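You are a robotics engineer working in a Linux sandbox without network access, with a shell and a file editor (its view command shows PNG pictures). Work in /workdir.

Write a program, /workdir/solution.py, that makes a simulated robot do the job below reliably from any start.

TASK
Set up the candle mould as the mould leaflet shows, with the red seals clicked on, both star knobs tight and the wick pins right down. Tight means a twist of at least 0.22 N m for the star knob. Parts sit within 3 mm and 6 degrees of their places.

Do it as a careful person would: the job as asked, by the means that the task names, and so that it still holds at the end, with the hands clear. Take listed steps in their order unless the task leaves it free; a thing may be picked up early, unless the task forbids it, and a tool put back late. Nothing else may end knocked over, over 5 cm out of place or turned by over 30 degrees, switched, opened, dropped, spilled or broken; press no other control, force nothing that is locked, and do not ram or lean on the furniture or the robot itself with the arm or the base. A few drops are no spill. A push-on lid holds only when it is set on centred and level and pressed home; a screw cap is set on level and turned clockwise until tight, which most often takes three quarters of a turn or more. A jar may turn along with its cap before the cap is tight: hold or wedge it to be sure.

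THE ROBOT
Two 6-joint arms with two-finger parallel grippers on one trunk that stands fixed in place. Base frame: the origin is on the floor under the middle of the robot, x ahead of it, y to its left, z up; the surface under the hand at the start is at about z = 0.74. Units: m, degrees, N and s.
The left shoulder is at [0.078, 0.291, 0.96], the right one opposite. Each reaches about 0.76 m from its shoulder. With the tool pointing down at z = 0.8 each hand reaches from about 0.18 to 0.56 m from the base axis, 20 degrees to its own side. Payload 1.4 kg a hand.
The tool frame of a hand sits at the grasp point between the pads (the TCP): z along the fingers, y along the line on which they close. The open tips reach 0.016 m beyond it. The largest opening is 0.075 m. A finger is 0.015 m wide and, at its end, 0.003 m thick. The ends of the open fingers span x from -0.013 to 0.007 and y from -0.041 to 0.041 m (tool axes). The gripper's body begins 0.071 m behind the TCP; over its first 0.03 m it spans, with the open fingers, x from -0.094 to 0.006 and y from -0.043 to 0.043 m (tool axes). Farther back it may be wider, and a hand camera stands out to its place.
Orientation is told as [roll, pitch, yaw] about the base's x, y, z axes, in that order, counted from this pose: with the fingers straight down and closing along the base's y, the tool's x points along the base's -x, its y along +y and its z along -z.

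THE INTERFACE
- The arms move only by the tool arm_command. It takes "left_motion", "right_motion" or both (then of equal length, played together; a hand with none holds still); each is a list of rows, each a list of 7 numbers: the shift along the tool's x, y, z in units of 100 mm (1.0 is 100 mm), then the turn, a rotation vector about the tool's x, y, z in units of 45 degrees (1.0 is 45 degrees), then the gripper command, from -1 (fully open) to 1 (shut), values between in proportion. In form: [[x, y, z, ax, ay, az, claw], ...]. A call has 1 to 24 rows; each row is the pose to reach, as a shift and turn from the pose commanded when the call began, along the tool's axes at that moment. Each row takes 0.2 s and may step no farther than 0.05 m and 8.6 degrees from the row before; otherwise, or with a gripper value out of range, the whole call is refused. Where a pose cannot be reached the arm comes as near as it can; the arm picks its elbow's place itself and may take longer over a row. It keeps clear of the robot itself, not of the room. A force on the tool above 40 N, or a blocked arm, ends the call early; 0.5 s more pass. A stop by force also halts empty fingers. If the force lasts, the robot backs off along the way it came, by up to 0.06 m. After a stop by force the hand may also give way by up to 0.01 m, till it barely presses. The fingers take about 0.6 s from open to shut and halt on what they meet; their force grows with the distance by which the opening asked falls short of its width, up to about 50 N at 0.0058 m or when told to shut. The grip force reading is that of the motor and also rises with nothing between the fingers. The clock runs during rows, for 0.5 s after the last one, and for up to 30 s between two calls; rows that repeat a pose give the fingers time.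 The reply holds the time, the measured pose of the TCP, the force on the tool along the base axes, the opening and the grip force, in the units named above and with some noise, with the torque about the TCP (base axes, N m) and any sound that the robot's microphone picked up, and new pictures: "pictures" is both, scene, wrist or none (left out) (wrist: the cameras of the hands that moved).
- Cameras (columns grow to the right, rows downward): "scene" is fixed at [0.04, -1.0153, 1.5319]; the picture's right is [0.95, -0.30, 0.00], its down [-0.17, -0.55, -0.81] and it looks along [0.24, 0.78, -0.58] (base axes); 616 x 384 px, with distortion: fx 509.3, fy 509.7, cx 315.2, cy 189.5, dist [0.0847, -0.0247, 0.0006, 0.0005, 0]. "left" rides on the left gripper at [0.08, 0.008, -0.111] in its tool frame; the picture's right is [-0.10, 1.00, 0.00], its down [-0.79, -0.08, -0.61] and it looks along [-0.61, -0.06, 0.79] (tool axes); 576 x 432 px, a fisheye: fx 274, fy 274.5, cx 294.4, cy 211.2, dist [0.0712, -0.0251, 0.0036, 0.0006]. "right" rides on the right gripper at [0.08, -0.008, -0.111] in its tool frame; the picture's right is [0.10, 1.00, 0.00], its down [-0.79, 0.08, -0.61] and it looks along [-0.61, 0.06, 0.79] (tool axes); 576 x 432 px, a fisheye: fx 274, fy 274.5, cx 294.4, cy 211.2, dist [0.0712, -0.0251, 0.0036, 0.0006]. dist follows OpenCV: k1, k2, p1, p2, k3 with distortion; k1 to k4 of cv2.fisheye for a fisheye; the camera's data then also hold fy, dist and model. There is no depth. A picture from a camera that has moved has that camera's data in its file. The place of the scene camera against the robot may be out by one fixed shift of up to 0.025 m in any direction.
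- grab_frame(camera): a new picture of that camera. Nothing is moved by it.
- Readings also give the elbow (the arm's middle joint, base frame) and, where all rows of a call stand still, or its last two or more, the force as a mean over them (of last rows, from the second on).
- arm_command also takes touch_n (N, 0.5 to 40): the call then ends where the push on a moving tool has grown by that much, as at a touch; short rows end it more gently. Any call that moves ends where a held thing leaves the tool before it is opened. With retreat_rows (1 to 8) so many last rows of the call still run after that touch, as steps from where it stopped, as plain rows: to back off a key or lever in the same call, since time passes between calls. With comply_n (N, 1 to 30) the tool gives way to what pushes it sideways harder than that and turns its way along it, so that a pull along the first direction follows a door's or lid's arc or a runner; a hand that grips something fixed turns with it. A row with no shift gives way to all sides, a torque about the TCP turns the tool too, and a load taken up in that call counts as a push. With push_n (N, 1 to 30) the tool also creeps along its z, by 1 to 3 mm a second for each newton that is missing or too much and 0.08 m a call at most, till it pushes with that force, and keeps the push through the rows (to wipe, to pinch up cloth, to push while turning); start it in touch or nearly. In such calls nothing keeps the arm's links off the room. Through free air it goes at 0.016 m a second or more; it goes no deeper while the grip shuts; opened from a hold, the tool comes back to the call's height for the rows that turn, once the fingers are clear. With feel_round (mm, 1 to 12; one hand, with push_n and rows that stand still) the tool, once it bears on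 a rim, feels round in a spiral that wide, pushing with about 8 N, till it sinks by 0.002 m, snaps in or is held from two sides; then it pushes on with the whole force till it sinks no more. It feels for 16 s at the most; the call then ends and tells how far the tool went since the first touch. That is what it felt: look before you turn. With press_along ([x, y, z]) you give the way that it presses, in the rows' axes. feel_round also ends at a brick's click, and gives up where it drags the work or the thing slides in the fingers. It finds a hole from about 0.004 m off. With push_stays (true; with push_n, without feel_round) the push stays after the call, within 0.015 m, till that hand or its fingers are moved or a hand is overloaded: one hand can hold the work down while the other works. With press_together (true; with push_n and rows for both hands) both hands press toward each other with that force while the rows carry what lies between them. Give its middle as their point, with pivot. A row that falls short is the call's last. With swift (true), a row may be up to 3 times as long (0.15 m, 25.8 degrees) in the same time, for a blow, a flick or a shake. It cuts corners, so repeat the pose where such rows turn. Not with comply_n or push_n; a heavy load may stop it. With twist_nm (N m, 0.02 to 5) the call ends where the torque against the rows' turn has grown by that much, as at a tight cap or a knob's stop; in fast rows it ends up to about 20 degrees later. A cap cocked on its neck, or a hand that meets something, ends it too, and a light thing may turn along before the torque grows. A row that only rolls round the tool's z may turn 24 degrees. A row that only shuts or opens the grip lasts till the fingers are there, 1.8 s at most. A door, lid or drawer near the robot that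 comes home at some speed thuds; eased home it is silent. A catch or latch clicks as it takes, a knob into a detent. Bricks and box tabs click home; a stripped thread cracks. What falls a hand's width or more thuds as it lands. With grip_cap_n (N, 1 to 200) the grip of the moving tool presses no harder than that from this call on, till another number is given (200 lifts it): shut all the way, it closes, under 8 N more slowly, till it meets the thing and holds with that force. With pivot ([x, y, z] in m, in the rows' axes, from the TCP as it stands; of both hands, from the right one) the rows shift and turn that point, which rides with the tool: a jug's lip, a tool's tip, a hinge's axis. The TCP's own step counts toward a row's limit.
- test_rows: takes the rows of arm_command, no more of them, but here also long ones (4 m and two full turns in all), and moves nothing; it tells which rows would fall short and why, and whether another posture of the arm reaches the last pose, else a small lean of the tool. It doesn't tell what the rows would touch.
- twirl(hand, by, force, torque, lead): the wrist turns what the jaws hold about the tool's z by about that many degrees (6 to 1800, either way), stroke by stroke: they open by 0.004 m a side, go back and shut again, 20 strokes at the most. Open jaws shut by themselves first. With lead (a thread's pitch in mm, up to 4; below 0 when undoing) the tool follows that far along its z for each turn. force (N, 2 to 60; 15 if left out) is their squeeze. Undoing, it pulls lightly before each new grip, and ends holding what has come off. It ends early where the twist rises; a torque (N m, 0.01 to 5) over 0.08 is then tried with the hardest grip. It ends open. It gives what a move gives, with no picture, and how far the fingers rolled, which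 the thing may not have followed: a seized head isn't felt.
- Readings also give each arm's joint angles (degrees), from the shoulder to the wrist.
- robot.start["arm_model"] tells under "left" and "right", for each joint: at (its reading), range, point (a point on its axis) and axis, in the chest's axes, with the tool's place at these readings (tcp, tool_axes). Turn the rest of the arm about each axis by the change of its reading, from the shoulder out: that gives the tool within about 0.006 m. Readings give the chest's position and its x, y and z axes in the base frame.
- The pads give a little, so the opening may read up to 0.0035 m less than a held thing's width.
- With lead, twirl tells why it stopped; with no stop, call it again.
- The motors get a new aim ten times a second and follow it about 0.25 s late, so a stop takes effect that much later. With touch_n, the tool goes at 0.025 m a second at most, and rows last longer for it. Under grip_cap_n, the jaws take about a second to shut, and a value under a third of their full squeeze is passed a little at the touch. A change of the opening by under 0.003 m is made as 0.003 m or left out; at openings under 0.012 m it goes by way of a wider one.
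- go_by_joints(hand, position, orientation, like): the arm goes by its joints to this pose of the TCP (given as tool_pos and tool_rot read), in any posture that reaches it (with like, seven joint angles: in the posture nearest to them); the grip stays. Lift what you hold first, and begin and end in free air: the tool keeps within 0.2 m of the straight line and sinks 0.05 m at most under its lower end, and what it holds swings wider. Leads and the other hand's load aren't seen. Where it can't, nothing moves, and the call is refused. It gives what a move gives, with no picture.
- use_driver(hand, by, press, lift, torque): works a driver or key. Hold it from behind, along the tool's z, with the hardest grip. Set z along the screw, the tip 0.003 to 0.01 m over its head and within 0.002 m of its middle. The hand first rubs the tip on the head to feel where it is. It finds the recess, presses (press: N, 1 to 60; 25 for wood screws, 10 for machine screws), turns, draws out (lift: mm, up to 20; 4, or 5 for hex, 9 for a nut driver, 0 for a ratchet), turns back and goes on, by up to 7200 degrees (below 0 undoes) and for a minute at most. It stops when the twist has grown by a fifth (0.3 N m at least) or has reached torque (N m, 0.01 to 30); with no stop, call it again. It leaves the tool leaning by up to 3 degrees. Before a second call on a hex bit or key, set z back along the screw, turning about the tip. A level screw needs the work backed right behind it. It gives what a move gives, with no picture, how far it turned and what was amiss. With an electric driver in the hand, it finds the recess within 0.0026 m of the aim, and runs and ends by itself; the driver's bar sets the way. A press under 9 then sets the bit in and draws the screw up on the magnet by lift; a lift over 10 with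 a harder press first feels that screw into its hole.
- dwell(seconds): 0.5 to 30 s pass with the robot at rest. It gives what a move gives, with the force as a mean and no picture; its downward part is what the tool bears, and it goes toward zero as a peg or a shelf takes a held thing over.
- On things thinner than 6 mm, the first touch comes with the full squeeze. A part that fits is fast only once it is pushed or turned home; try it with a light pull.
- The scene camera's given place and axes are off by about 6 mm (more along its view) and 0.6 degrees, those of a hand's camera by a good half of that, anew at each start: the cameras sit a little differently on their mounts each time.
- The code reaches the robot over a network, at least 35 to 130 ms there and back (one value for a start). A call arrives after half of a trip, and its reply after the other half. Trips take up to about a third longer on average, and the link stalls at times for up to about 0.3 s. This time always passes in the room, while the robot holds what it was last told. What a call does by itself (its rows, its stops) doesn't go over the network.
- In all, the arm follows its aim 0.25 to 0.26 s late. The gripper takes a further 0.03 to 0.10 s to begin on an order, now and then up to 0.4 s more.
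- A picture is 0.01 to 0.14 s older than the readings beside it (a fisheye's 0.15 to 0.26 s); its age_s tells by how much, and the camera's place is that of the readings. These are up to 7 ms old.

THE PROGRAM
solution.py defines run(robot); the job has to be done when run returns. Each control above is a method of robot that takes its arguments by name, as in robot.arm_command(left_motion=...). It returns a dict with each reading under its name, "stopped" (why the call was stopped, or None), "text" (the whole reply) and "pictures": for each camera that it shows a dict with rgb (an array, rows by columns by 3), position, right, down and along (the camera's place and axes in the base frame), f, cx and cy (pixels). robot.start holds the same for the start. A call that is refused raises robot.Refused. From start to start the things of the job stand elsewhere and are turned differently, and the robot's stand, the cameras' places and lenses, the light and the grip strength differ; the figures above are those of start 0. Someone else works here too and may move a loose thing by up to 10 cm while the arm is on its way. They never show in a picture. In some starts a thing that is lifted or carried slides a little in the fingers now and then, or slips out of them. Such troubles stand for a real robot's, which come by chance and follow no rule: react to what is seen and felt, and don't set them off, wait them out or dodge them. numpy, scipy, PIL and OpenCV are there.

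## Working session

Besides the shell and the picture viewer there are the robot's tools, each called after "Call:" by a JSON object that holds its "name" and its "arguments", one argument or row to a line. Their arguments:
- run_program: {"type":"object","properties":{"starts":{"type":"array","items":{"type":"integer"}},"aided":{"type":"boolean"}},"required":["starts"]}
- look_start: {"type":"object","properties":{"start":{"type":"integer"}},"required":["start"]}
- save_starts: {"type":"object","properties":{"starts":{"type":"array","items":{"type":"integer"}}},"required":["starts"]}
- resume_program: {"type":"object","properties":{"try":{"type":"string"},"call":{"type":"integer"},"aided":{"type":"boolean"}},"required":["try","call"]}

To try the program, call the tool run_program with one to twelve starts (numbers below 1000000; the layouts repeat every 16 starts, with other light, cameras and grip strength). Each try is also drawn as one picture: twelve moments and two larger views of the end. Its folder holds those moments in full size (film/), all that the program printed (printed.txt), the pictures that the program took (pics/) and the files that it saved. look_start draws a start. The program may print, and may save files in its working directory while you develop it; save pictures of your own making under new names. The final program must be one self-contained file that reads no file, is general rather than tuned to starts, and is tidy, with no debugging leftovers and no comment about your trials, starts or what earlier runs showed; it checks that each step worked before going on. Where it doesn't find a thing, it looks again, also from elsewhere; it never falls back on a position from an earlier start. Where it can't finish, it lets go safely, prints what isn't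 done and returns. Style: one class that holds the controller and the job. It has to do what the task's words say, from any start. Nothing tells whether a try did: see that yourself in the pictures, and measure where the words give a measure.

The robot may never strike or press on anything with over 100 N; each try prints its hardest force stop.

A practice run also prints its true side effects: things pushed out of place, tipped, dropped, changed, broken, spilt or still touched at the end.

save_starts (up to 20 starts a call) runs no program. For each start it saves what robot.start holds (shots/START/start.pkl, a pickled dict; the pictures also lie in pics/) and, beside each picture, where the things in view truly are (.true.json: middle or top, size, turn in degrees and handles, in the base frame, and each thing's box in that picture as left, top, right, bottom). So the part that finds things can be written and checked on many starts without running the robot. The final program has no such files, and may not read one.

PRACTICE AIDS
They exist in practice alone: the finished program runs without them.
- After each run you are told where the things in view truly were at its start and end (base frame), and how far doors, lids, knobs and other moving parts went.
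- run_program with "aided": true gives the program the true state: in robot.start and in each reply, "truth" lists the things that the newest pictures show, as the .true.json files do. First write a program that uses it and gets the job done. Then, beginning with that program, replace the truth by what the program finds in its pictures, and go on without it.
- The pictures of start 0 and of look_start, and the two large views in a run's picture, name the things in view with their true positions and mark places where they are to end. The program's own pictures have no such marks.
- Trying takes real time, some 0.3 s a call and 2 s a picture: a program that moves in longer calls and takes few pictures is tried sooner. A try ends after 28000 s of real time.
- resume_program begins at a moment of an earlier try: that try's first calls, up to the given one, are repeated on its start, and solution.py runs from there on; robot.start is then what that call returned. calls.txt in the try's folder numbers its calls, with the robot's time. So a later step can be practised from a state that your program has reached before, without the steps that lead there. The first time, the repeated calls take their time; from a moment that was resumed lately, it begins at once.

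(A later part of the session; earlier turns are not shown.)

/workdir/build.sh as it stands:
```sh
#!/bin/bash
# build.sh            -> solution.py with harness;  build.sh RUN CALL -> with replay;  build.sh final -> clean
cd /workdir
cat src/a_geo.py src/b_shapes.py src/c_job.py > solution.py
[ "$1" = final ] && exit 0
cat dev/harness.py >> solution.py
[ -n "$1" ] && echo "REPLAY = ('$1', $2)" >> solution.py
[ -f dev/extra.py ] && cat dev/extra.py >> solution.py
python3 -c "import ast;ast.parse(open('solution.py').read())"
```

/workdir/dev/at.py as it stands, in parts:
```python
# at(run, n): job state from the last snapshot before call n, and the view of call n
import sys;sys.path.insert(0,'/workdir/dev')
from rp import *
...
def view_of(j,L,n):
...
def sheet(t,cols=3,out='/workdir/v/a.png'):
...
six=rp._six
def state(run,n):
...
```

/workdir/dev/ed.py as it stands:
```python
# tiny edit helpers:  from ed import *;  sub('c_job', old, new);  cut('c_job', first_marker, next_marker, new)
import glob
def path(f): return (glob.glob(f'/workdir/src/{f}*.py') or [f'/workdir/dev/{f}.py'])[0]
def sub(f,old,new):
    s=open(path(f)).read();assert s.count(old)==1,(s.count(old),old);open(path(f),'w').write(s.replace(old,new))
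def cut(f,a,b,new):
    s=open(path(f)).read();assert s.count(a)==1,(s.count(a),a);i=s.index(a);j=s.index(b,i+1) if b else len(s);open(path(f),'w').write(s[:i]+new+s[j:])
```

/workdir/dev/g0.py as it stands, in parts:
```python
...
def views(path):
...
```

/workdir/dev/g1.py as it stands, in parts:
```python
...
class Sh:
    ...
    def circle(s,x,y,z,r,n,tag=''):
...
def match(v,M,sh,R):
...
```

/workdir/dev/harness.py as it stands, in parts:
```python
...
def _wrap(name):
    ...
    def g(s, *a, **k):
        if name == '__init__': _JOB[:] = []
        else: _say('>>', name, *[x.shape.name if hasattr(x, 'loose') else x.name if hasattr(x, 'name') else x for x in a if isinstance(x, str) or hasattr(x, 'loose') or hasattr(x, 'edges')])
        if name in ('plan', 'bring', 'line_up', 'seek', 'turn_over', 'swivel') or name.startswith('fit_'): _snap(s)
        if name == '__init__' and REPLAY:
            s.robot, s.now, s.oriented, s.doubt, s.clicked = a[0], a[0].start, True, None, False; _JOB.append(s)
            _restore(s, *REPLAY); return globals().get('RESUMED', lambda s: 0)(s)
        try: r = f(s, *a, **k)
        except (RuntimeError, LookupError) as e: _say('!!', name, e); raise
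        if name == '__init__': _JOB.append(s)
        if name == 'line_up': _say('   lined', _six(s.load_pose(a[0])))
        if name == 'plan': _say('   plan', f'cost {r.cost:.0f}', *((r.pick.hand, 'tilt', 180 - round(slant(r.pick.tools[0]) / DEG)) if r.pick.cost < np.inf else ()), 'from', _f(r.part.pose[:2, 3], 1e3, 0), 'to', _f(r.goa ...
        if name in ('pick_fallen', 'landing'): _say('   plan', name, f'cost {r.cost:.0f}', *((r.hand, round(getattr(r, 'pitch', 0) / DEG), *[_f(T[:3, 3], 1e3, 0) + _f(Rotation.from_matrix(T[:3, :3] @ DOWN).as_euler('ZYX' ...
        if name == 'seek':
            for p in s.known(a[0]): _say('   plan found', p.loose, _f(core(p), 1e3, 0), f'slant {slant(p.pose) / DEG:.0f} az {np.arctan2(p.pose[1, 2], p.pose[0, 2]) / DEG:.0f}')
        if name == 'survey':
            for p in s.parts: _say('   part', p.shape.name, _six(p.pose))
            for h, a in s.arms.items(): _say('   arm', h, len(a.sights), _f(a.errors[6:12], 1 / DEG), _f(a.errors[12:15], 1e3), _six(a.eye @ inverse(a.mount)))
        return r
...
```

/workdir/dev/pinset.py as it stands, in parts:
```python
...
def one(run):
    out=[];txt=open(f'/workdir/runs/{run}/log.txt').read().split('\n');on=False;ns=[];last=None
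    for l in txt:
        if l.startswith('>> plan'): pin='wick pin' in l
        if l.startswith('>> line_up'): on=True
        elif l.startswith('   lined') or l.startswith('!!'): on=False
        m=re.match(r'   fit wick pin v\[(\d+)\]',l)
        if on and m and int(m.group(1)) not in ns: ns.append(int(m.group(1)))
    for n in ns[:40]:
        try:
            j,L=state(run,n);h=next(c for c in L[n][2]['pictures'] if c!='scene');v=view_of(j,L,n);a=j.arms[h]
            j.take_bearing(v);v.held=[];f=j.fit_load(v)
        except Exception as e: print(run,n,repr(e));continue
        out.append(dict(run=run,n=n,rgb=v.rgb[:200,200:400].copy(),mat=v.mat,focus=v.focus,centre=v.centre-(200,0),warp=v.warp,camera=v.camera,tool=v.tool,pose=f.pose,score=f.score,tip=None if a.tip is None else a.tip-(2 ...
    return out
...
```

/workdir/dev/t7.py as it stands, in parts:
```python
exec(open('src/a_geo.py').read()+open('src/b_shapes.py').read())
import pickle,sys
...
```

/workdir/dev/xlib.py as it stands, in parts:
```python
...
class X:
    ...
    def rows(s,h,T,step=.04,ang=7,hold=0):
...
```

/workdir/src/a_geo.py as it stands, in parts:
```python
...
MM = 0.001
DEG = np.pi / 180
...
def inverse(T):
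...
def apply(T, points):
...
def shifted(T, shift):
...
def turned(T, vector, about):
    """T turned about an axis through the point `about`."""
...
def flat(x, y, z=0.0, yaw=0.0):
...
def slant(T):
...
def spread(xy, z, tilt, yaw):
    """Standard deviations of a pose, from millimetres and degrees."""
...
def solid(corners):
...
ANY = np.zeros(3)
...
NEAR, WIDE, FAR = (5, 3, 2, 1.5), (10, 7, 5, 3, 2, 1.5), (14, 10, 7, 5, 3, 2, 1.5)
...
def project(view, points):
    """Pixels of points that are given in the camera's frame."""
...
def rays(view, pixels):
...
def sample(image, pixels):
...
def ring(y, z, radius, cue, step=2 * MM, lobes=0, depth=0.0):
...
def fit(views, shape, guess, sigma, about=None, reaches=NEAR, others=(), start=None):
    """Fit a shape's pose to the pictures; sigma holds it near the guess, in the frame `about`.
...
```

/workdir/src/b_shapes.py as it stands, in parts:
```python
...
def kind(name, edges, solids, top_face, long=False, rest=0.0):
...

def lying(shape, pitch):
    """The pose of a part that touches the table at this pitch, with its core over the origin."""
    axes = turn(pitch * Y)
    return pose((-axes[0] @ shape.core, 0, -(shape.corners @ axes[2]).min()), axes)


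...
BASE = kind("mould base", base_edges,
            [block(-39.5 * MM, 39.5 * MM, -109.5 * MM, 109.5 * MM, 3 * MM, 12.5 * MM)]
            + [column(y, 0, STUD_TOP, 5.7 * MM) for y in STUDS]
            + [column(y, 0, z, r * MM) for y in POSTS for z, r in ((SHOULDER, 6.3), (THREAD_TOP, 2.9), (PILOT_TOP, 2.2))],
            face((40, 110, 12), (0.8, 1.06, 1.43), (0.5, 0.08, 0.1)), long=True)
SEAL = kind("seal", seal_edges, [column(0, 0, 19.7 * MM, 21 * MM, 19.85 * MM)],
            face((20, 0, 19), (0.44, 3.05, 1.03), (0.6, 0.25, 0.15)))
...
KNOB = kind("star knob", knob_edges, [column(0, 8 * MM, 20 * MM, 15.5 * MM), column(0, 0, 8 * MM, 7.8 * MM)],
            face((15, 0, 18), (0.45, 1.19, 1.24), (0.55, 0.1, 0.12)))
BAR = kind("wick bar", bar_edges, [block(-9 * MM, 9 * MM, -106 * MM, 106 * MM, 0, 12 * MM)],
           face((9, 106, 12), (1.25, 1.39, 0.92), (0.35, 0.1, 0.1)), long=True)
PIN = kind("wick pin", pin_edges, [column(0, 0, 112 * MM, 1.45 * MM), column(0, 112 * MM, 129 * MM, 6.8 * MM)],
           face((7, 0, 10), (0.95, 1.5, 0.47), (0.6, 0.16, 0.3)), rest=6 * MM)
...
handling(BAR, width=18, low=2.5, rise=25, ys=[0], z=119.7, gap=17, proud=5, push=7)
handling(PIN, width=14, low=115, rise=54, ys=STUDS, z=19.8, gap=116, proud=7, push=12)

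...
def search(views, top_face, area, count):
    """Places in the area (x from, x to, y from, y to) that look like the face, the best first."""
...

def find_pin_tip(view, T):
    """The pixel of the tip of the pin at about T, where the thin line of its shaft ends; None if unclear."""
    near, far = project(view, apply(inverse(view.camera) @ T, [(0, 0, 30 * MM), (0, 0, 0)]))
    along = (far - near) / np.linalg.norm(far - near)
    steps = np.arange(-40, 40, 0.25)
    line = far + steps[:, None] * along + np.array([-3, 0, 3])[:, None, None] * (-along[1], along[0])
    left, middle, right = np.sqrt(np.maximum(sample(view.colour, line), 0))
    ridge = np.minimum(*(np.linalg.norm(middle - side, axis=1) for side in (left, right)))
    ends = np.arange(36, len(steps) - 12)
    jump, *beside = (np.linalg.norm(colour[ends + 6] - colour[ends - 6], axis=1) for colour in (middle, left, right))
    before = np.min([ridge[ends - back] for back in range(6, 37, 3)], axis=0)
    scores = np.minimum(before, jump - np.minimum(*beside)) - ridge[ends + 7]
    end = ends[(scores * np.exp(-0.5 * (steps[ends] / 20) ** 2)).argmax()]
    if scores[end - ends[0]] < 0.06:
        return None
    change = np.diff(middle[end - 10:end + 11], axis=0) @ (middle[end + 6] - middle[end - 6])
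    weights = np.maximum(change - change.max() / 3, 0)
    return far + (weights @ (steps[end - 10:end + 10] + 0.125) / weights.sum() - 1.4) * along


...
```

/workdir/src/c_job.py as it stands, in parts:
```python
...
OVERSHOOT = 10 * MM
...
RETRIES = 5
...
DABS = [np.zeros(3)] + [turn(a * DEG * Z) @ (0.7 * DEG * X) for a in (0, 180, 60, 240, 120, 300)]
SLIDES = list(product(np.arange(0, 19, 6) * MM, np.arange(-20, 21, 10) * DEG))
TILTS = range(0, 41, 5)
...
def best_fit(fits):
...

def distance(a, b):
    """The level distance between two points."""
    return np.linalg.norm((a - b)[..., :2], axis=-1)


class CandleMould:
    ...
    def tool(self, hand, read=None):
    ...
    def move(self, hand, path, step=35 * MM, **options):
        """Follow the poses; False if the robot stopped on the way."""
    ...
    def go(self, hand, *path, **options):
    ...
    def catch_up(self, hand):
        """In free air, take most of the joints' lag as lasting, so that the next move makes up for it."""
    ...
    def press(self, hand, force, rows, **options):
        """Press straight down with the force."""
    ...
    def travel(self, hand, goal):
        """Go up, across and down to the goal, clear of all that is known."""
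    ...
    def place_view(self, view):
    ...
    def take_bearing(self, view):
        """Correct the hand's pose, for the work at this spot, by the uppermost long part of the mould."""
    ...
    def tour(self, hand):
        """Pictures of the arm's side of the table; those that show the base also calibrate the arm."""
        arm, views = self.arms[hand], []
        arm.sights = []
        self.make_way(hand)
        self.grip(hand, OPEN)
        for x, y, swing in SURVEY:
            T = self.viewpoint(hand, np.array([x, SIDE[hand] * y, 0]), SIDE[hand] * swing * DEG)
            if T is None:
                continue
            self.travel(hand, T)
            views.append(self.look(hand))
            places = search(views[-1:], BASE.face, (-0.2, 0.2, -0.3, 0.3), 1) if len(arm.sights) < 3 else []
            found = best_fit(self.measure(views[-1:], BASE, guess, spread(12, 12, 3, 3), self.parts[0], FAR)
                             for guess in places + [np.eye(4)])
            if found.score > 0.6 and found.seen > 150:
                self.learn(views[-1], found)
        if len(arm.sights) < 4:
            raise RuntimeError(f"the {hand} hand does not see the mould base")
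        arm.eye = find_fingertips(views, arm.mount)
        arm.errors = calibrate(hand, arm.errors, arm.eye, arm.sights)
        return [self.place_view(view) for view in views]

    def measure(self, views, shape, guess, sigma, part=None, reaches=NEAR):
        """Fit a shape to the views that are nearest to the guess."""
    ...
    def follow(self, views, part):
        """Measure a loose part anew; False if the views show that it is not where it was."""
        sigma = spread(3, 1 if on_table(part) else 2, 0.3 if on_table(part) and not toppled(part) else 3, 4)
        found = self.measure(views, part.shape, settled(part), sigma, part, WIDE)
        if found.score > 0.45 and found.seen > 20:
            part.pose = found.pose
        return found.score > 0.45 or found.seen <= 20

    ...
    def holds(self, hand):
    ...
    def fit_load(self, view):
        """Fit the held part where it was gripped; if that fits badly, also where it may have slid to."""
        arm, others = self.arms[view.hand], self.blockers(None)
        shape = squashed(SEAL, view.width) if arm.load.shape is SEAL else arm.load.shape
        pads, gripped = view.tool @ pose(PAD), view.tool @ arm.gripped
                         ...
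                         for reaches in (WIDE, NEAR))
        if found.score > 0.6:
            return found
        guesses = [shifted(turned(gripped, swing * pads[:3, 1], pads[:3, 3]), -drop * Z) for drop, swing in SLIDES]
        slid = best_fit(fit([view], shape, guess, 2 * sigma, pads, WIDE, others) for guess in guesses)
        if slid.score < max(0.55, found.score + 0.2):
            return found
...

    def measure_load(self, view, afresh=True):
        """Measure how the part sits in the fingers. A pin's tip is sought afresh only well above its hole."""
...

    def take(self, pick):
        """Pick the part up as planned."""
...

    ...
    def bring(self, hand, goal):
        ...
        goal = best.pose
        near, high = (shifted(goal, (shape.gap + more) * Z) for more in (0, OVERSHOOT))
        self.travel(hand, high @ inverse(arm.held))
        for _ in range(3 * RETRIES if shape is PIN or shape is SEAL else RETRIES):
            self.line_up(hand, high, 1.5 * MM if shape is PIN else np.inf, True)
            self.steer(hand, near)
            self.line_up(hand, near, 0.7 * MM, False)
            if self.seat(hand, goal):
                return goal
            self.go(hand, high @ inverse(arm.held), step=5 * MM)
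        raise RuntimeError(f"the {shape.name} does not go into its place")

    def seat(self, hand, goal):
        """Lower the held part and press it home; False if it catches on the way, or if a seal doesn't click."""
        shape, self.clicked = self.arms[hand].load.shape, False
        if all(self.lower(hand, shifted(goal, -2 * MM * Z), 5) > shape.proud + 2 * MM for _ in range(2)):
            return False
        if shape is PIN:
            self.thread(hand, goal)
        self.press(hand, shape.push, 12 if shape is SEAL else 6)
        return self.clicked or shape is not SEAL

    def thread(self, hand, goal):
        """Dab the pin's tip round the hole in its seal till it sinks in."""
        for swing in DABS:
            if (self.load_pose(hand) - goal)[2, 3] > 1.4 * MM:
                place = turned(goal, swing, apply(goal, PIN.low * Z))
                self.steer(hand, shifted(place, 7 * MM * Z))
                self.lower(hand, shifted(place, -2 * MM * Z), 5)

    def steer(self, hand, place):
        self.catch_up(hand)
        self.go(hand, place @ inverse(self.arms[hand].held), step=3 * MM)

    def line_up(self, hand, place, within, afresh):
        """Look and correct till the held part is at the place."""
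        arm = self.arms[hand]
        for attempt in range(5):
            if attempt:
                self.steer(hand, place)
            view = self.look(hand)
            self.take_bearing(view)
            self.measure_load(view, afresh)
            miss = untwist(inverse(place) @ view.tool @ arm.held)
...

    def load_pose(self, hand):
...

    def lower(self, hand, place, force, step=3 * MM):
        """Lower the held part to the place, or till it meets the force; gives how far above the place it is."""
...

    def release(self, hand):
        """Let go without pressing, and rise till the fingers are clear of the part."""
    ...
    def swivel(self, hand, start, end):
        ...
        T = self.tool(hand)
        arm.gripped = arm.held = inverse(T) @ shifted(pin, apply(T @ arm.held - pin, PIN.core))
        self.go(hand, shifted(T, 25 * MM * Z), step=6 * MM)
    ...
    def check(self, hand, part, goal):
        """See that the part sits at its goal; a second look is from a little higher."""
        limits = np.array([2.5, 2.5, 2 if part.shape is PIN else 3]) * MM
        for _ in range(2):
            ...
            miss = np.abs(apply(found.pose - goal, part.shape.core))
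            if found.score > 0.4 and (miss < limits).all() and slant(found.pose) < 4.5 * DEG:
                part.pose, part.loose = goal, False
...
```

```bash
cd /workdir; cat > dev/e3.py <<'E'
import sys;sys.path.insert(0,'/workdir/dev')
from ed import *
cut('b_shapes','def find_pin_tip(view, T):',None,'''def pin_line(view, T):
    """The pixel of the tip of a pin at T, and the direction in which its shaft runs there."""
    near, far = project(view, apply(inverse(view.camera) @ T, [(0, 0, 30 * MM), (0, 0, 0)]))
    return far, (far - near) / np.linalg.norm(far - near)


def find_pin_tip(view, T):
    """The pixel of the tip of the pin at about T, where the thin line of its shaft ends."""
    far, along = pin_line(view, T)
    steps = np.arange(-45, 35, 0.25)
    line = far + steps[:, None] * along + np.array([-3.3, 0, 3.3])[:, None, None] * (-along[1], along[0])
    left, middle, right = np.sqrt(np.maximum(sample(view.colour, line), 0))
    ridge = np.minimum(*(np.linalg.norm(middle - side, axis=1) for side in (left, right)))
    end = 9 + np.cumsum(np.clip(ridge / 0.09 - 1, -1, 0.7))[12:-12].argmax()
    change = np.diff(middle[end - 8:end + 9], axis=0) @ (middle[end + 6] - middle[end - 6])
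    weights = np.maximum(change - change.max() / 3, 1e-9)
    return far + (weights @ (steps[end - 8:end + 8] + 0.125) / weights.sum() - 1.4) * along


def pin_toward(view, T, pixel):
    """The pin's pose T, swung about its head, to or from the camera, till its tip shows level with the pixel."""
    length, (far, along) = 120 * MM, pin_line(view, T)
    ray = view.camera[:3, :3] @ rays(view, far + (pixel - far) @ along * along)
    head, eye = apply(T, length * Z), view.camera[:3, 3]
    nearest = eye + ray * (ray @ (head - eye))
    tip = nearest + ray * np.sqrt(max(0, length ** 2 - (head - nearest) @ (head - nearest)))
    return turned(T, np.cross(T[:3, 2], (head - tip) / length), head)
''')
sub('b_shapes','z=19.8, gap=116, proud=7, push=12','z=20.3, gap=115.5, proud=1.6, push=12')
sub('b_shapes','def lying(shape, pitch):','''def assembly(parts):
    """The parts together as one shape."""
    def edges(eye):
        own = [(part.pose, part.shape.edges(apply(inverse(part.pose), eye))) for part in parts]
        return np.vstack([np.c_[apply(T, rows[:, :3]), rows[:, 3:6] @ T[:3, :3].T, rows[:, 6:]] for T, rows in own])
    return kind("mould", edges, [solid(apply(part.pose, body.corners)) for part in parts for body in part.shape.solids], None)


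def lying(shape, pitch):''')
sub('c_job','SLIDES = list(','FEEDS = np.arange(98, 0, -18) * MM\nSLIDES = list(')
sub('c_job','def distance(a, b):','''def matches(found, shape, least):
    """Whether a fit is good enough. A long part that is shifted along itself still matches half of its edges."""
    return found.score > (0.68 if shape.long else least)


def distance(a, b):''')
sub('c_job','''        arm, views = self.arms[hand], []
        arm.sights = []''','''        arm, views, mould = self.arms[hand], [], assembly(self.parts)
        arm.sights = []''')
sub('c_job','''            found = best_fit(self.measure(views[-1:], BASE, guess, spread(12, 12, 3, 3), self.parts[0], FAR)
                             for guess in places + [np.eye(4)])''','''            found = best_fit(fit(views[-1:], mould, guess, spread(12, 12, 3, 3), None, FAR) for guess in places + [np.eye(4)])''')
sub('c_job','''        if found.score > 0.45 and found.seen > 20:
            part.pose = found.pose
        return found.score > 0.45 or found.seen <= 20''','''        if found.seen > 20 and matches(found, part.shape, 0.45):
            part.pose = found.pose
        return found.seen <= 20 or matches(found, part.shape, 0.45)''')
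sub('c_job','''        if found.score > 0.6:
            return found
        guesses''','''        if matches(found, shape, 0.6):
            return found
        guesses''')
cut('c_job','    def measure_load(self, view, afresh=True):','    def take(self, pick):','''    def measure_load(self, view, tip_shows=False):
        """Measure how the part sits in the fingers, unless something hides it."""
        arm = self.arms[view.hand]
        shape, view.held = arm.load.shape, []
        found = self.fit_load(view)
        if not self.holds(view.hand) or found.seen > 20 and not matches(found, shape, 0.33):
            raise RuntimeError(f"the {shape.name} does not show in the fingers")
        if tip_shows:
            arm.tip = find_pin_tip(view, found.pose)
        if found.seen > 20:
            arm.held = inverse(view.tool) @ (found.pose if arm.tip is None else pin_toward(view, found.pose, arm.tip))
        self.place_view(view)

''')
cut('c_job','        near, high = (shifted(goal','    def steer(self','''        near, high = (shifted(goal, (shape.gap + more) * Z) for more in (0, OVERSHOOT))
        first = self.tip_spot(hand, high) if shape is PIN else high
        self.travel(hand, first @ inverse(arm.held))
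        for _ in range(3 * RETRIES if shape is PIN or shape is SEAL else RETRIES):
            self.line_up(hand, first, 3 * MM if shape is PIN else np.inf, shape is PIN)
            self.steer(hand, near)
            self.line_up(hand, near, 0.7 * MM)
            if self.thread(hand, goal) if shape is PIN else self.seat(hand, goal):
                return goal
            self.go(hand, high @ inverse(arm.held), first @ inverse(arm.held), step=5 * MM)
        raise RuntimeError(f"the {shape.name} does not go into its place")

    def tip_spot(self, hand, high):
        """A place beside `high` where the held pin's tip shows against the bar's plain top, clear of the hole."""
        arm = self.arms[hand]
        toward = (high @ inverse(arm.held) @ arm.eye - high)[:3, 3]
        return shifted(high, 14 * MM * (toward / toward[2] - Z) + np.copysign(10 * MM, toward[1]) * Y)

    def seat(self, hand, goal):
        """Lower the held part and press it home; False if it catches on the way, or if a seal doesn't click."""
        shape, self.clicked = self.arms[hand].load.shape, False
        if not self.lower(hand, goal, shape.proud):
            return False
        self.press(hand, shape.push, 12 if shape is SEAL else 6)
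        return self.clicked or shape is not SEAL

    def thread(self, hand, goal):
        """Feed the pin through the bar in stages that make up for the arm's drift, dab its tip round the hole
        in its seal till it sinks in, and press it home; False if it is not right down."""
        for height in FEEDS:
            if not self.lower(hand, shifted(goal, height * Z), 5 * MM):
                return False
            self.catch_up(hand)
        for swing in DABS:
            place = turned(goal, swing, apply(goal, PIN.low * Z))
            self.steer(hand, shifted(place, 7 * MM * Z))
            if self.lower(hand, place, PIN.proud):
                break
        self.press(hand, PIN.push, 6)
        return (self.load_pose(hand) - goal)[2, 3] < 0.5 * MM

''')
sub('c_job','def line_up(self, hand, place, within, afresh):','def line_up(self, hand, place, within, tip_shows=False):')
sub('c_job','self.measure_load(view, afresh)','self.measure_load(view, tip_shows)')
cut('c_job','    def lower(self, hand, place, force','    def release(','''    def lower(self, hand, place, within):
        """Lower the held part till it meets something, just below the place at most; True if it ends within
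        that height of the place. Friction can pass for a touch, so it is tried twice."""
        for _ in range(2):
            self.move(hand, [shifted(place, -2 * MM * Z) @ inverse(self.arms[hand].held)], step=3 * MM, touch_n=5)
            if (self.load_pose(hand) - place)[2, 3] < within:
                return True
        return False

''')
sub('c_job','2 if part.shape is PIN else 3]) * MM','1.3 if part.shape is PIN else 3]) * MM')
sub('c_job','''            if found.score > 0.4 and (miss < limits).all() and slant(found.pose) < 4.5 * DEG:''','''            shows = matches(found, part.shape, 0.4 if part.shape is KNOB else 0.62)
            if shows and (miss < limits).all() and slant(found.pose) < 4.5 * DEG:''')
sub('c_job','''        arm.gripped = arm.held = inverse(T) @ shifted(pin''','''        arm.gripped = arm.held = inverse(T) @ shifted(pin''')
E
python3 dev/e3.py; grep -n "arm.tip" src/c_job.py; cat > dev/t3.py <<'E'
import sys;sys.path.insert(0,'/workdir/dev')
from at import *
import time
j,L=state('028_start56',414);j.parts=[p for p in j.parts if not p.loose and p.shape is not BAR];t=time.time();m=assembly(j.parts);print(time.time()-t,[p.shape.name for p in j.parts])
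for n in range(416,433,2):
    v=view_of(j,L,n);t=time.time()
    for g in (np.eye(4),flat(.008,-.006,0,.04)):
        f=fit([v],m,g,spread(12,12,3,3),None,FAR);print(n,round(f.score,2),f.seen,six(f.pose),end='  ')
    print(round(time.time()-t,1),[six(p) for p in search([v],BASE.face,(-.2,.2,-.3,.3),1)])
E
python3 dev/t3.py; grep -n "SNAP" runs/028_start52/log.txt | awk '$3>365 && $3<385'; grep -n "SNAP" runs/028_start58/log.txt | awk '$3>445 && $3<470'; grep -B1 -A1 "^>> plan wick pin" runs/028_start{52,58,60,57}/log.txt | grep SNAP
```

```text
568:        arm.gripped, arm.tip = inverse(view.tool) @ slid.pose, None
579:            arm.tip = find_pin_tip(view, found.pose)
581:            arm.held = inverse(view.tool) @ (found.pose if arm.tip is None else pin_toward(view, found.pose, arm.tip))
605:        arm.load, arm.tip = part, None
0.10174345970153809 ['mould base', 'seal', 'seal', 'tube', 'tube', 'pouring plate', 'star knob', 'star knob']
416 0.66 541 [-0.0 1.0 0.6][-0.0 0.2 -0.1]  416 0.66 541 [-0.0 0.9 0.5][-0.1 0.2 -0.1]  0.2 []
418 0.72 501 [-0.7 1.2 -0.7][0.1 0.8 0.2]  418 0.72 499 [-0.7 1.3 -0.6][0.1 0.8 0.2]  0.2 []
420 0.63 655 [-0.0 -0.1 -0.2][-0.3 0.5 0.0]  420 0.64 653 [0.0 -0.1 -0.1][-0.3 0.5 0.0]  0.2 []
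422 0.79 248 [-1.2 -3.4 5.9][0.4 0.5 0.2]  422 0.81 248 [-1.2 -3.6 6.3][0.4 0.5 0.2]  0.2 []
424 0.62 320 [0.2 -1.2 3.1][0.2 0.5 -0.0]  424 0.58 320 [-0.2 -1.5 4.5][0.7 0.6 0.2]  0.1 []
426 0.71 739 [-1.4 -0.8 1.7][-0.3 0.5 0.2]  426 0.71 739 [-1.4 -0.7 1.7][-0.3 0.5 0.2]  0.2 ['[0.0 0.0 0.0][0.0 0.0 0.0]']
428 0.73 478 [0.6 0.0 -0.8][0.1 0.7 -0.0]  428 0.74 477 [0.7 0.0 -0.9][0.1 0.7 -0.0]  0.2 ['[0.0 0.0 0.0][0.0 0.0 0.0]']
430 0.59 597 [0.6 0.3 0.1][-0.1 0.7 -0.0]  430 0.59 597 [0.6 0.3 0.1][-0.2 0.7 -0.0]  0.2 ['[-48.0 0.0 0.0][0.0 0.0 0.0]']
948:   SNAP 369
967:   SNAP 380
971:   SNAP 380
973:   SNAP 380
977:   SNAP 381
983:   SNAP 382
993:   SNAP 384
1307:   SNAP 449
1326:   SNAP 460
1330:   SNAP 460
1332:   SNAP 460
1336:   SNAP 461
1342:   SNAP 462
1352:   SNAP 464
1362:   SNAP 466
1369:   SNAP 467
1375:   SNAP 468
runs/028_start52/log.txt-   SNAP 369
runs/028_start52/log.txt-   SNAP 595
runs/028_start58/log.txt-   SNAP 414
runs/028_start58/log.txt-   SNAP 449
runs/028_start58/log.txt-   SNAP 536
runs/028_start60/log.txt-   SNAP 411
runs/028_start60/log.txt-   SNAP 478
runs/028_start57/log.txt-   SNAP 383
runs/028_start57/log.txt-   SNAP 416Traceback (most recent call last):
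  File "/workdir/dev/t3.py", line 6, in <module>
    v=view_of(j,L,n);t=time.time()
  File "/workdir/dev/at.py", line 13, in view_of
    o=L[n][2];keep=getattr(j,"now",None);j.now=o;h=next(c for c in o['pictures'] if c!='scene');p=o['pictures'][h];p['rgb']=cv2.imdecode(p['png'],1);p['n']=n
                                                   ~~~~^^^^^^^^^^^^^^^^^^^^^^^^^^^^^^^^^^^^^^^^
StopIteration
```

```bash
cd /workdir; sed -i 's/if found.score > 0.6 and found.seen > 150:/if found.score > 0.55 and found.seen > 150:/' src/c_job.py; ./build.sh 028_start52 369; echo ok
```

```text
ok
```

Call:
{"name": "resume_program", "arguments": {
  "try": "028_start52",
  "call": 369,
  "aided": true
}}

```text
start 52: the program ran to its end; ended at 836 s after 0 calls; force stops 0; side effects: none; picture: runs/029_start52/film.png
truly, at the start (base frame, m): mould tube middle [0.561, -0.182, 0.78], turned -97.0 degrees; wick pin middle [0.559, -0.444, 0.811], turned -87.0 degrees; mould tube middle [0.306, -0.283, 0.78], turned -37.0 degrees; wick pin middle [0.56, -0.491, 0.811], turned -87.0 degrees; pouring plate middle [0.302, -0.091, 0.747], turned -90.0 degrees; wick bar middle [0.319, -0.452, 0.746], turned 84.0 degrees; mould seal middle [0.418, 0.042, 0.75], turned 39.0 degrees; star knob middle [0.548, -0.348, 0.75], turned -112.0 degrees; mould seal middle [0.532, -0.07, 0.75], turned 79.0 degrees; star knob middle [0.373, -0.453, 0.75], turned -95.0 degrees; mould base middle [0.435, -0.225, 0.806], turned -90.0 degrees; pin block middle [0.56, -0.467, 0.762], turned -87.0 degrees; brass link middle [0.513, 0.313, 0.76], turned -90.0 degrees; scrap tray middle [0.42, -0.66, 0.752], turned -90.0 degrees
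truly, at the end (base frame, m): mould tube middle [0.436, -0.195, 0.794], turned 78.0 degrees; wick pin middle [0.559, -0.444, 0.811], turned -87.0 degrees; mould tube middle [0.436, -0.255, 0.794], turned -31.0 degrees; wick pin middle [0.56, -0.491, 0.811], turned -87.0 degrees; pouring plate middle [0.436, -0.225, 0.842], turned -90.0 degrees; wick bar middle [0.436, -0.225, 0.866], turned -90.0 degrees; mould seal middle [0.435, -0.255, 0.764], turned -63.0 degrees; star knob middle [0.435, -0.132, 0.85], turned -178.0 degrees; mould seal middle [0.435, -0.195, 0.764], turned 19.0 degrees; star knob middle [0.435, -0.318, 0.85], turned -101.0 degrees; mould base middle [0.435, -0.225, 0.806], turned -90.0 degrees; pin block middle [0.56, -0.467, 0.762], turned -87.0 degrees; mould leaflet middle [0.73, -0.161, 0.873], turned -83.0 degrees; brass link middle [0.513, 0.357, 0.76], turned -90.0 degrees; brass link middle [0.513, 0.313, 0.76], turned -90.0 degrees
Traceback (most recent call last):
  File "solution.py", line 1784, in run
    _run(_Robot(robot))
    ~~~~^^^^^^^^^^^^^^^
  File "solution.py", line 1682, in run
    CandleMould(robot).run()
    ~~~~~~~~~~~^^^^^^^
TypeError: __init__() should return None, not 'int'
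```

```bash
cd /workdir; sed -i "s/lambda s: 0)(s)/lambda s: None)(s)/" dev/harness.py; ./build.sh 028_start52 369; echo ok
```

```text
ok
```

Call:
{"name": "resume_program", "arguments": {
  "try": "028_start52",
  "call": 369,
  "aided": true
}}

```text
start 52: the program ran to its end; ended at 1009 s after 129 calls; force stops 0; side effects: none; picture: runs/030_start52/film.png
truly, at the start (base frame, m): mould tube middle [0.561, -0.182, 0.78], turned -97.0 degrees; wick pin middle [0.559, -0.444, 0.811], turned -87.0 degrees; mould tube middle [0.306, -0.283, 0.78], turned -37.0 degrees; wick pin middle [0.56, -0.491, 0.811], turned -87.0 degrees; pouring plate middle [0.302, -0.091, 0.747], turned -90.0 degrees; wick bar middle [0.319, -0.452, 0.746], turned 84.0 degrees; mould seal middle [0.418, 0.042, 0.75], turned 39.0 degrees; star knob middle [0.548, -0.348, 0.75], turned -112.0 degrees; mould seal middle [0.532, -0.07, 0.75], turned 79.0 degrees; star knob middle [0.373, -0.453, 0.75], turned -95.0 degrees; mould base middle [0.435, -0.225, 0.806], turned -90.0 degrees; pin block middle [0.56, -0.467, 0.762], turned -87.0 degrees; brass link middle [0.513, 0.313, 0.76], turned -90.0 degrees; scrap tray middle [0.42, -0.66, 0.752], turned -90.0 degrees
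truly, at the end (base frame, m): mould tube middle [0.436, -0.195, 0.794], turned 78.0 degrees; wick pin middle [0.436, -0.195, 0.825], turned -61.0 degrees; mould tube middle [0.436, -0.255, 0.794], turned -31.0 degrees; wick pin middle [0.436, -0.254, 0.825], turned -45.0 degrees; pouring plate middle [0.436, -0.225, 0.842], turned -90.0 degrees; wick bar middle [0.436, -0.224, 0.866], turned -90.0 degrees; star knob middle [0.435, -0.132, 0.85], turned -178.0 degrees; star knob middle [0.435, -0.318, 0.85], turned -101.0 degrees; scrap tray middle [0.42, -0.66, 0.752], turned -90.0 degrees; brass link middle [0.513, 0.357, 0.76], turned -90.0 degrees; wing nut middle [0.46, -0.776, 0.885], turned -90.0 degrees; brass link middle [0.513, 0.313, 0.76], turned -90.0 degrees; mould base middle [0.435, -0.225, 0.806], turned -90.0 degrees; pin block middle [0.561, -0.467, 0.762], turned -86.0 degrees
The candle mould is set up.
```

```bash
cd /workdir; cat > dev/pl.sh <<'E'
#!/bin/bash
# pl.sh RUN : compact log of the pin insertions
awk '/^>> plan/{p=/wick pin/} /^>> bring/&&p{q=1} /^>> (plan|seek|install)/{q=0} q' /workdir/runs/$1/log.txt | grep -v "SNAP\|fit wick bar\|fit_load\|line_up" | awk '/^#/{if(/load/){match($0,/load[^F]*/);s=substr($0,RSTART+4,RLENGTH-4); if(/touch|push/)printf "\n%s %s%s",$1,s,/stopped/?"S":""; t=/touch|push/};next} /true/{if(t)printf " true tilt %s foot %s",$8,$10;t=0;next} /fit wick pin/{next} {printf "\n%s",$0}'; echo
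E
chmod +x dev/pl.sh; dev/pl.sh 030_start52
```

```text
>> bring right
   lined [-7.6 16.9 145.0][0.1 -0.6 14.8]
   lined [0.5 30.7 136.0][0.0 0.2 15.0]
>> thread right
#396 [-1.0 28.9 131.9][0.0 0.1 14.9] S true tilt 0 foot 133
#397 [-0.4 29.2 131.1][0.0 0.1 14.9] S true tilt 1 foot 132
   lined [-9.2 17.1 144.4][0.1 0.7 14.6]
   lined [-0.6 29.9 134.5][-0.3 -0.0 15.3]
>> thread right
#404 [0.2 29.7 131.5][-0.2 -0.2 15.3] S true tilt 0 foot 132
#405 [1.2 30.5 131.2][-0.2 -0.5 15.3] S true tilt 1 foot 132
   lined [-10.3 18.9 145.1][-0.0 1.1 14.4]
   lined [-0.8 30.8 135.6][0.0 0.0 15.0]
>> thread right
#418 [-0.5 30.2 130.9][0.0 -0.1 14.9] S true tilt 0 foot 132
#419 [0.6 30.5 131.1][0.1 -0.3 15.0] S true tilt 1 foot 132
   lined [-10.3 17.3 146.3][-0.2 1.4 14.7]
   lined [0.1 30.6 135.8][0.1 0.0 14.9]
>> thread right
#430 [0.0 30.2 131.3][0.1 0.0 14.9] S true tilt 1 foot 132
#431 [1.2 30.2 131.0][0.1 -0.2 14.8] S true tilt 1 foot 132
   lined [-10.9 16.3 145.4][-0.1 1.6 14.5]
   lined [0.3 29.8 135.9][-0.1 -0.1 15.3]
>> thread right
#438 [-0.1 30.2 131.6][-0.1 -0.1 15.2] S true tilt 0 foot 132
#439 [1.6 30.8 131.3][0.1 -0.4 15.0] S true tilt 1 foot 132
   lined [-11.0 18.3 146.4][-0.4 1.4 14.6]
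   lined [0.2 29.3 136.2][-0.2 0.0 15.0]
>> thread right
#452 [0.5 30.1 117.3][-0.2 -0.1 15.0]  true tilt 0 foot 118
#453 [1.5 28.9 98.7][-0.2 -0.2 14.9]  true tilt 0 foot 99
#454 [0.8 29.5 79.6][0.1 -0.2 15.0]  true tilt 0 foot 80
#455 [0.7 29.9 62.7][0.1 -0.3 15.0]  true tilt 0 foot 63
#456 [0.8 30.7 43.9][0.1 0.1 15.0]  true tilt 0 foot 44
#457 [-1.2 30.1 26.6][0.1 0.2 15.0]  true tilt 0 foot 27
#459 [1.0 30.4 19.6][-0.0 -0.2 15.0]  true tilt 0 foot 21
#460 [2.1 30.3 18.8][0.0 -0.5 15.0]  true tilt 0 foot 21
>> release right
>> check right wick pin
>> bring right
   lined [-8.9 -43.8 144.4][0.2 -0.3 14.2]
   lined [0.4 -29.9 136.2][-0.3 -0.0 15.1]
>> thread right
#485 [1.6 -30.4 116.9][-0.2 -0.0 15.1]  true tilt 0 foot 117
#486 [0.6 -30.5 98.2][-0.2 -0.0 15.0]  true tilt 0 foot 99
#487 [0.3 -30.6 81.8][-0.2 -0.1 15.0]  true tilt 0 foot 82
#488 [1.1 -30.0 61.6][-0.2 -0.1 15.1]  true tilt 0 foot 62
#489 [0.1 -30.2 43.3][-0.1 -0.2 14.7]  true tilt 0 foot 44
#490 [-1.0 -28.7 26.1][0.4 0.2 14.8]  true tilt 0 foot 21
#492 [1.3 -29.1 20.2][0.3 -0.3 14.8] S true tilt 0 foot 21
#493 [1.9 -28.9 19.0][0.3 -0.5 14.8]  true tilt 0 foot 21
>> release right
>> check right wick pin
cpu 7.253673374
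```

```bash
cd /workdir; cat > dev/t1.py <<'E'
import sys;sys.path.insert(0,'/workdir/dev')
from at import *
import re
run=sys.argv[1];t=[];ns=[];last=None
for l in open(f'/workdir/runs/{run}/log.txt'):
    if l.startswith('>> plan'): pin='wick pin' in l
    if l.startswith('#'): last=int(l.split()[0][1:])
    if l.startswith('   lined') and pin: ns.append(last)
for n in ns[:int(sys.argv[2])]:
    j,L=state(run,n);h=next(c for c in L[n][2]['pictures'] if c!='scene');v=view_of(j,L,n);a=j.arms[h]
    j.take_bearing(v);j.measure_load(v,j.load_pose(h)[2,3]>.141);T=v.tool@a.held
    px=lambda p:project(v,apply(inverse(v.camera),p))
    tip=px(T[:3,3]);y=np.copysign(.03,T[1,3]);c=np.int32(tip)-(14,14);k=11
    im=cv2.resize(v.rgb[c[1]:c[1]+28,c[0]:c[0]+28,::-1],None,fx=k,fy=k,interpolation=cv2.INTER_CUBIC)
    for pts,col in ((ring(y,.1317,.0019,ANY,.0005)[:,:3],(0,255,0)),(apply(T,ring(0,0,.00145,ANY,.0005)[:,:3]),(255,255,0))):
        for p in px(pts): cv2.circle(im,tuple(np.int32((p-c+.5)*k)),1,col,-1)
    cv2.putText(im,str(n)+six(T).split(']')[0],(4,20),0,.55,(0,255,255),1);t.append(im)
sheet(t,4)
E
python3 dev/t1.py 030_start52 16
```

```text
(no output)
```

View /workdir/v/a.png

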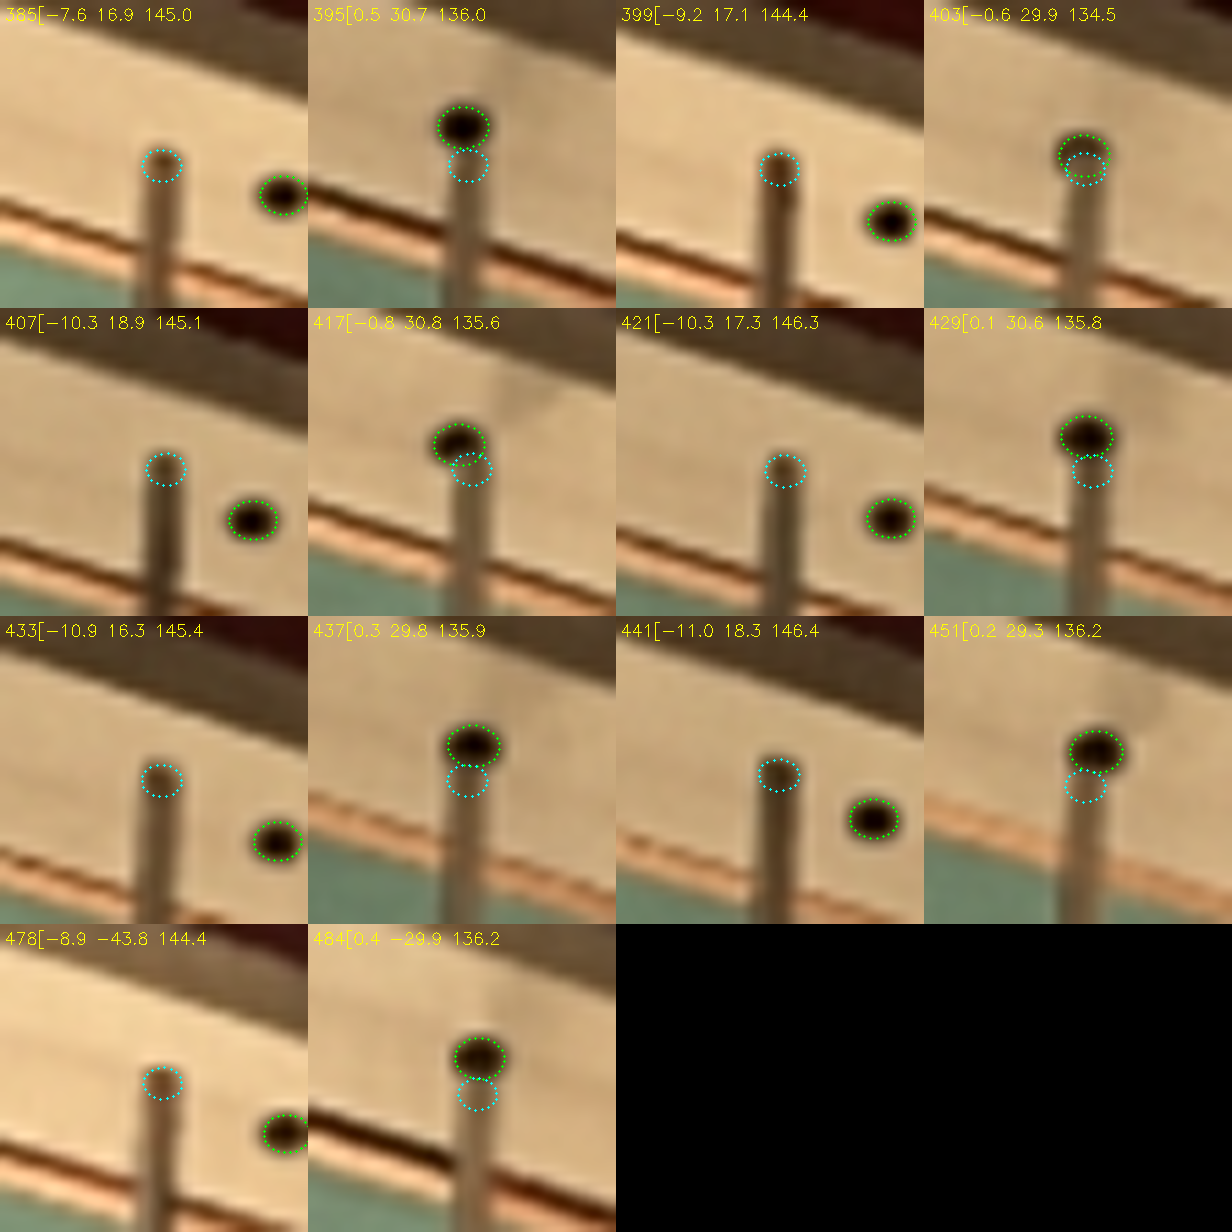

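```bash
cd /workdir; cat > dev/t2.py <<'E'
import glob,re,sys,numpy as np
R=[]
for f in sorted(glob.glob(sys.argv[1])):
    pin=False;cur=None
    for l in open(f):
        if l.startswith('>> plan'): pin='wick pin' in l
        if not pin: continue
        m=re.match(r'   lined \[(\S+) (\S+) (\S+)\]\[\S+ \S+ (\S+)\]',l)
        if m:
            x,y,z,a=map(float,m.groups());y-=np.copysign(30,y);a=np.radians(a);cur=(x*np.cos(a)+y*np.sin(a),y*np.cos(a)-x*np.sin(a)) if z<141 else None
        m=re.search(r"touch_n': 5.*load\[(\S+) (\S+) (\S+)\]",l)
        if m and cur:
            if float(m[3])<128 and abs(float(m[1]))<4 : R.append((*cur,1))
            elif float(m[3])>128 and '028_start52' not in f: R.append((*cur,0))
            cur=None
R=np.array(R);print(len(R),R[:,2].mean())
for k in (0,1):
    for lo,hi in zip([-3,-.6,-.3,0,.3,.6],[-.6,-.3,0,.3,.6,3]):
        s=R[(R[:,k]>=lo)&(R[:,k]<hi)];print(k,lo,hi,len(s),int(s[:,2].sum()))
E
python3 dev/t2.py 'runs/0[23][0-9]_*/log.txt'; python3 - <<'E'
import pickle,numpy as np,glob
# true sizes of the pin and bar
import json
d=json.load(open(glob.glob('/workdir/shots/0/pics/*scene*.true.json')[0]))
for t in (d if isinstance(d,list) else d.get('things',d)):
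    if t['name'] in('wick pin','wick bar'): print(t)
E
```

```text
83 0.46987951807228917
0 -3 -0.6 12 2
0 -0.6 -0.3 11 6
0 -0.3 0 22 13
0 0 0.3 11 5
0 0.3 0.6 12 5
0 0.6 3 15 8
1 -3 -0.6 3 1
1 -0.6 -0.3 16 8
1 -0.3 0 21 10
1 0 0.3 16 9
1 0.3 0.6 14 4
1 0.6 3 13 7
{'name': 'wick pin', 'centre': [0.506, -0.248, 0.811], 'size': [0.014, 0.014, 0.13], 'yaw': -63.0, 'tilt': 1, 'foot_top_z': [0.746, 0.876], 'box': [414, 201, 424, 236]}
{'name': 'wick pin', 'centre': [0.525, -0.29, 0.811], 'size': [0.014, 0.014, 0.13], 'yaw': -63.0, 'tilt': 1, 'foot_top_z': [0.746, 0.876], 'box': [431, 211, 441, 245]}
{'name': 'wick bar', 'centre': [0.319, -0.181, 0.746], 'size': [0.212, 0.018, 0.012], 'yaw': -111.0, 'tilt': 0, 'foot_top_z': [0.74, 0.752], 'box': [321, 214, 331, 281]}
```

```bash
cd /workdir; cat > dev/t4.py <<'E'
import glob,re,sys,numpy as np,cv2
im=np.full((600,600,3),255,np.uint8);R=[]
for r in range(-3,4): cv2.line(im,(300+r*100,0),(300+r*100,600),(220,)*3);cv2.line(im,(0,300+r*100),(600,300+r*100),(220,)*3)
for f in sorted(glob.glob(sys.argv[1])):
    pin=False;cur=None
    if '028_start52' in f or '023_' in f: continue
    for l in open(f):
        if l.startswith('>> plan'): pin='wick pin' in l
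        if not pin: continue
        if l.startswith('   lined'): cur=0
        m=re.search(r"touch_n': 5.*load\[(\S+) (\S+) (\S+)\]\[\S+ \S+ (\S+)\]",l)
        if m and cur is not None:
            x,y,z,a=map(float,m.groups());y-=np.copysign(30,y);a=np.radians(a);p=(x*np.cos(a)+y*np.sin(a),y*np.cos(a)-x*np.sin(a))
            if 128<z<132.6:
                cv2.circle(im,(int(300+p[0]*100),int(300-p[1]*100)),6 if cur==0 else 3,(0,0,255) if '/03' in f else (255,0,0),-1);cur+=1;R.append(z)
            else: cur=None
cv2.imwrite('v/a.png',im);print(np.percentile(R,[10,50,90]))
E
python3 dev/t4.py 'runs/0[23][0-9]_*/log.txt'
```

```text
[131.1 131.7 132.3]
```

View /workdir/v/a.png

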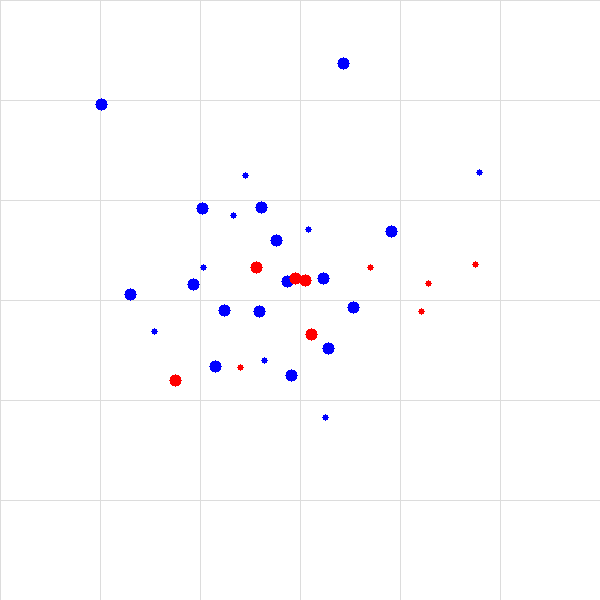

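```bash
cd /workdir; sed -i 's|/ weights.sum() - 1.4) \* along|/ weights.sum() - 0.6) * along|' src/b_shapes.py; grep -n "0.6) \* along" src/b_shapes.py; for f in runs/02[3458]_*/log.txt; do awk -v f=${f:5:11} '/^>> (plan|turn_over)/{s=$3" "$4} /^>> take/{n++} /left the/{d=d" ["s"]"} /^!! take.*not where/{m++} END{if(d||m)print f,"takes",n,"moved",m,"drops",d}' $f; done; ls runs | grep -c "02[3458]_"
```

```text
344:    return far + (weights @ (steps[end - 8:end + 8] + 0.125) / weights.sum() - 0.6) * along
023_start17 takes 4 moved 2 drops 
023_start19 takes 12 moved  drops  [pouring plate] [pouring plate]
023_start31 takes 9 moved  drops  [seal ] [seal ]
024_start23 takes 14 moved  drops  [seal ] [seal ] [seal ] [seal ] [seal ]
024_start24 takes 11 moved 1 drops 
024_start25 takes 17 moved 9 drops  [star knob] [star knob] [star knob]
024_start27 takes 8 moved 1 drops 
024_start28 takes 12 moved 1 drops  [seal ] [seal ] [seal ]
024_start30 takes 13 moved 1 drops  [wick bar] [wick bar] [wick bar]
024_start34 takes 3 moved  drops  [tube ] [tube ] [tube ]
025_start23 takes 17 moved 8 drops  [star knob] [star knob] [star knob] [star knob]
025_start34 takes 11 moved 1 drops 
028_start50 takes 16 moved  drops  [star knob] [star knob] [star knob] [star knob] [star knob] [star knob] [star knob] [wick pin] [wick pin] [wick pin]
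028_start51 takes 11 moved 1 drops 
33
```

```bash
cd /workdir; for f in runs/02[34568]_*/log.txt; do grep "^#.*left the" $f | sed -e "s/^/${f:5:11} /" -e "s/arm_c/c/; s/  */ /g; s/ F .* N / /" | cut -c1-130; done; grep -h "left the" runs/028_start50/log.txt | head -2 | cut -c1-600
```

```text
023_start19 #220 426s r c18 [-129.2 190.3 138.7] [116 -25 0] load[-132.6 196.5 119.9][0.2 0.4 26.3] F [1 1 -0] [-0.05 -0.03 -0.01]
023_start31 #82 188s l c20 [-49.4 212.1 195.9] [-54 -12 0] load[-45.3 207.4 175.1][0.0 -1.2 -53.8] F [-2 1 -1] [-0.05 -0.01 -0.06]
024_start23 #53 130s l c17 [73.5 234.4 168.9] [-15 -16 0] load[79.8 232.4 148.5][-0.2 -1.1 -14.7] F [-0 0 0] [-0.03 0.01 0.00] w0.
024_start23 #150 294s l c11 [-6.4 180.2 57.6] [-16 -33 1] load[1.1 178.9 35.9][0.2 0.0 -15.1] F [-1 1 1] [0.06 0.03 0.01] w0.0 41N
024_start25 #252 536s r c24 [23.6 -182.7 178.8] [-47 -0 0] load[26.4 -185.2 156.8][-0.0 -0.4 -31.8] F [-1 0 -1] [0.01 0.01 -0.01] 
024_start28 #85 195s r c4 [4.8 156.2 38.4] [149 -0 -0] load[2.6 156.5 19.6][0.1 -0.0 148.9] F [0 1 0] [0.01 0.01 0.01] w0.0 41N st
024_start30 #418 920s r c5 [-147.7 -182.2 40.8] [52 -0 -0] load[-145.5 -178.7 23.8][0.0 -0.2 -37.8] F [1 1 -1] [-0.02 -0.01 0.00] 
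024_start34 #111 240s l c17 [107.7 144.1 232.4] [-116 -0 11] load[117.3 132.2 160.6][4.1 -13.1 -115.7] F [1 -0 0] [-0.03 -0.06 0.0
025_start23 #247 475s r c16 [37.7 -257.9 137.0] [-37 -10 -0] load[43.0 -261.7 115.5][-0.3 -0.2 -36.4] F [0 -1 -0] [0.02 -0.01 0.02
026_start40 #53 135s l c10 [-102.2 69.6 186.8] [-95 -62 56] load[-87.0 56.6 185.0][-8.6 -77.4 -51.2] F [1 0 1] [-0.01 0.00 -0.01] 
028_start50 #235 433s r c14 [2.3 -139.8 179.0] [3 -0 0] load[5.1 -139.4 156.1][0.1 -0.3 19.3] F [-3 -0 -0] [0.01 -0.03 0.01] w0.0 
028_start50 #290 538s r c24 [-94.8 -292.1 151.9] [60 39 0] load[-91.3 -287.6 139.1][89.1 64.8 -103.1] F [-0 -0 1] [0.07 0.03 -0.02
028_start50 #609 1262s l c10 [-78.8 30.2 65.1] [-104 -30 17] load[-86.8 -98.0 43.6][-63.6 69.2 66.9] F [-0 1 -1] [-0.05 -0.01 -0.0
#235 433s r arm_c14  [2.3 -139.8 179.0] [3 -0 0] load[5.1 -139.4 156.1][0.1 -0.3 19.3] F [-3 -0 -0] [0.01 -0.03 0.01] w0.0 46N stopped in row 11 (right hand): the held thing left the tool; the commanded pose is now the measured one heard: thud | stopped in row 11 (right hand): the held thing left the tool; the commanded pose is now the measured one
!! bring the right arm was stopped: stopped in row 11 (right hand): the held thing left the tool; the commanded pose is now the measured one
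```

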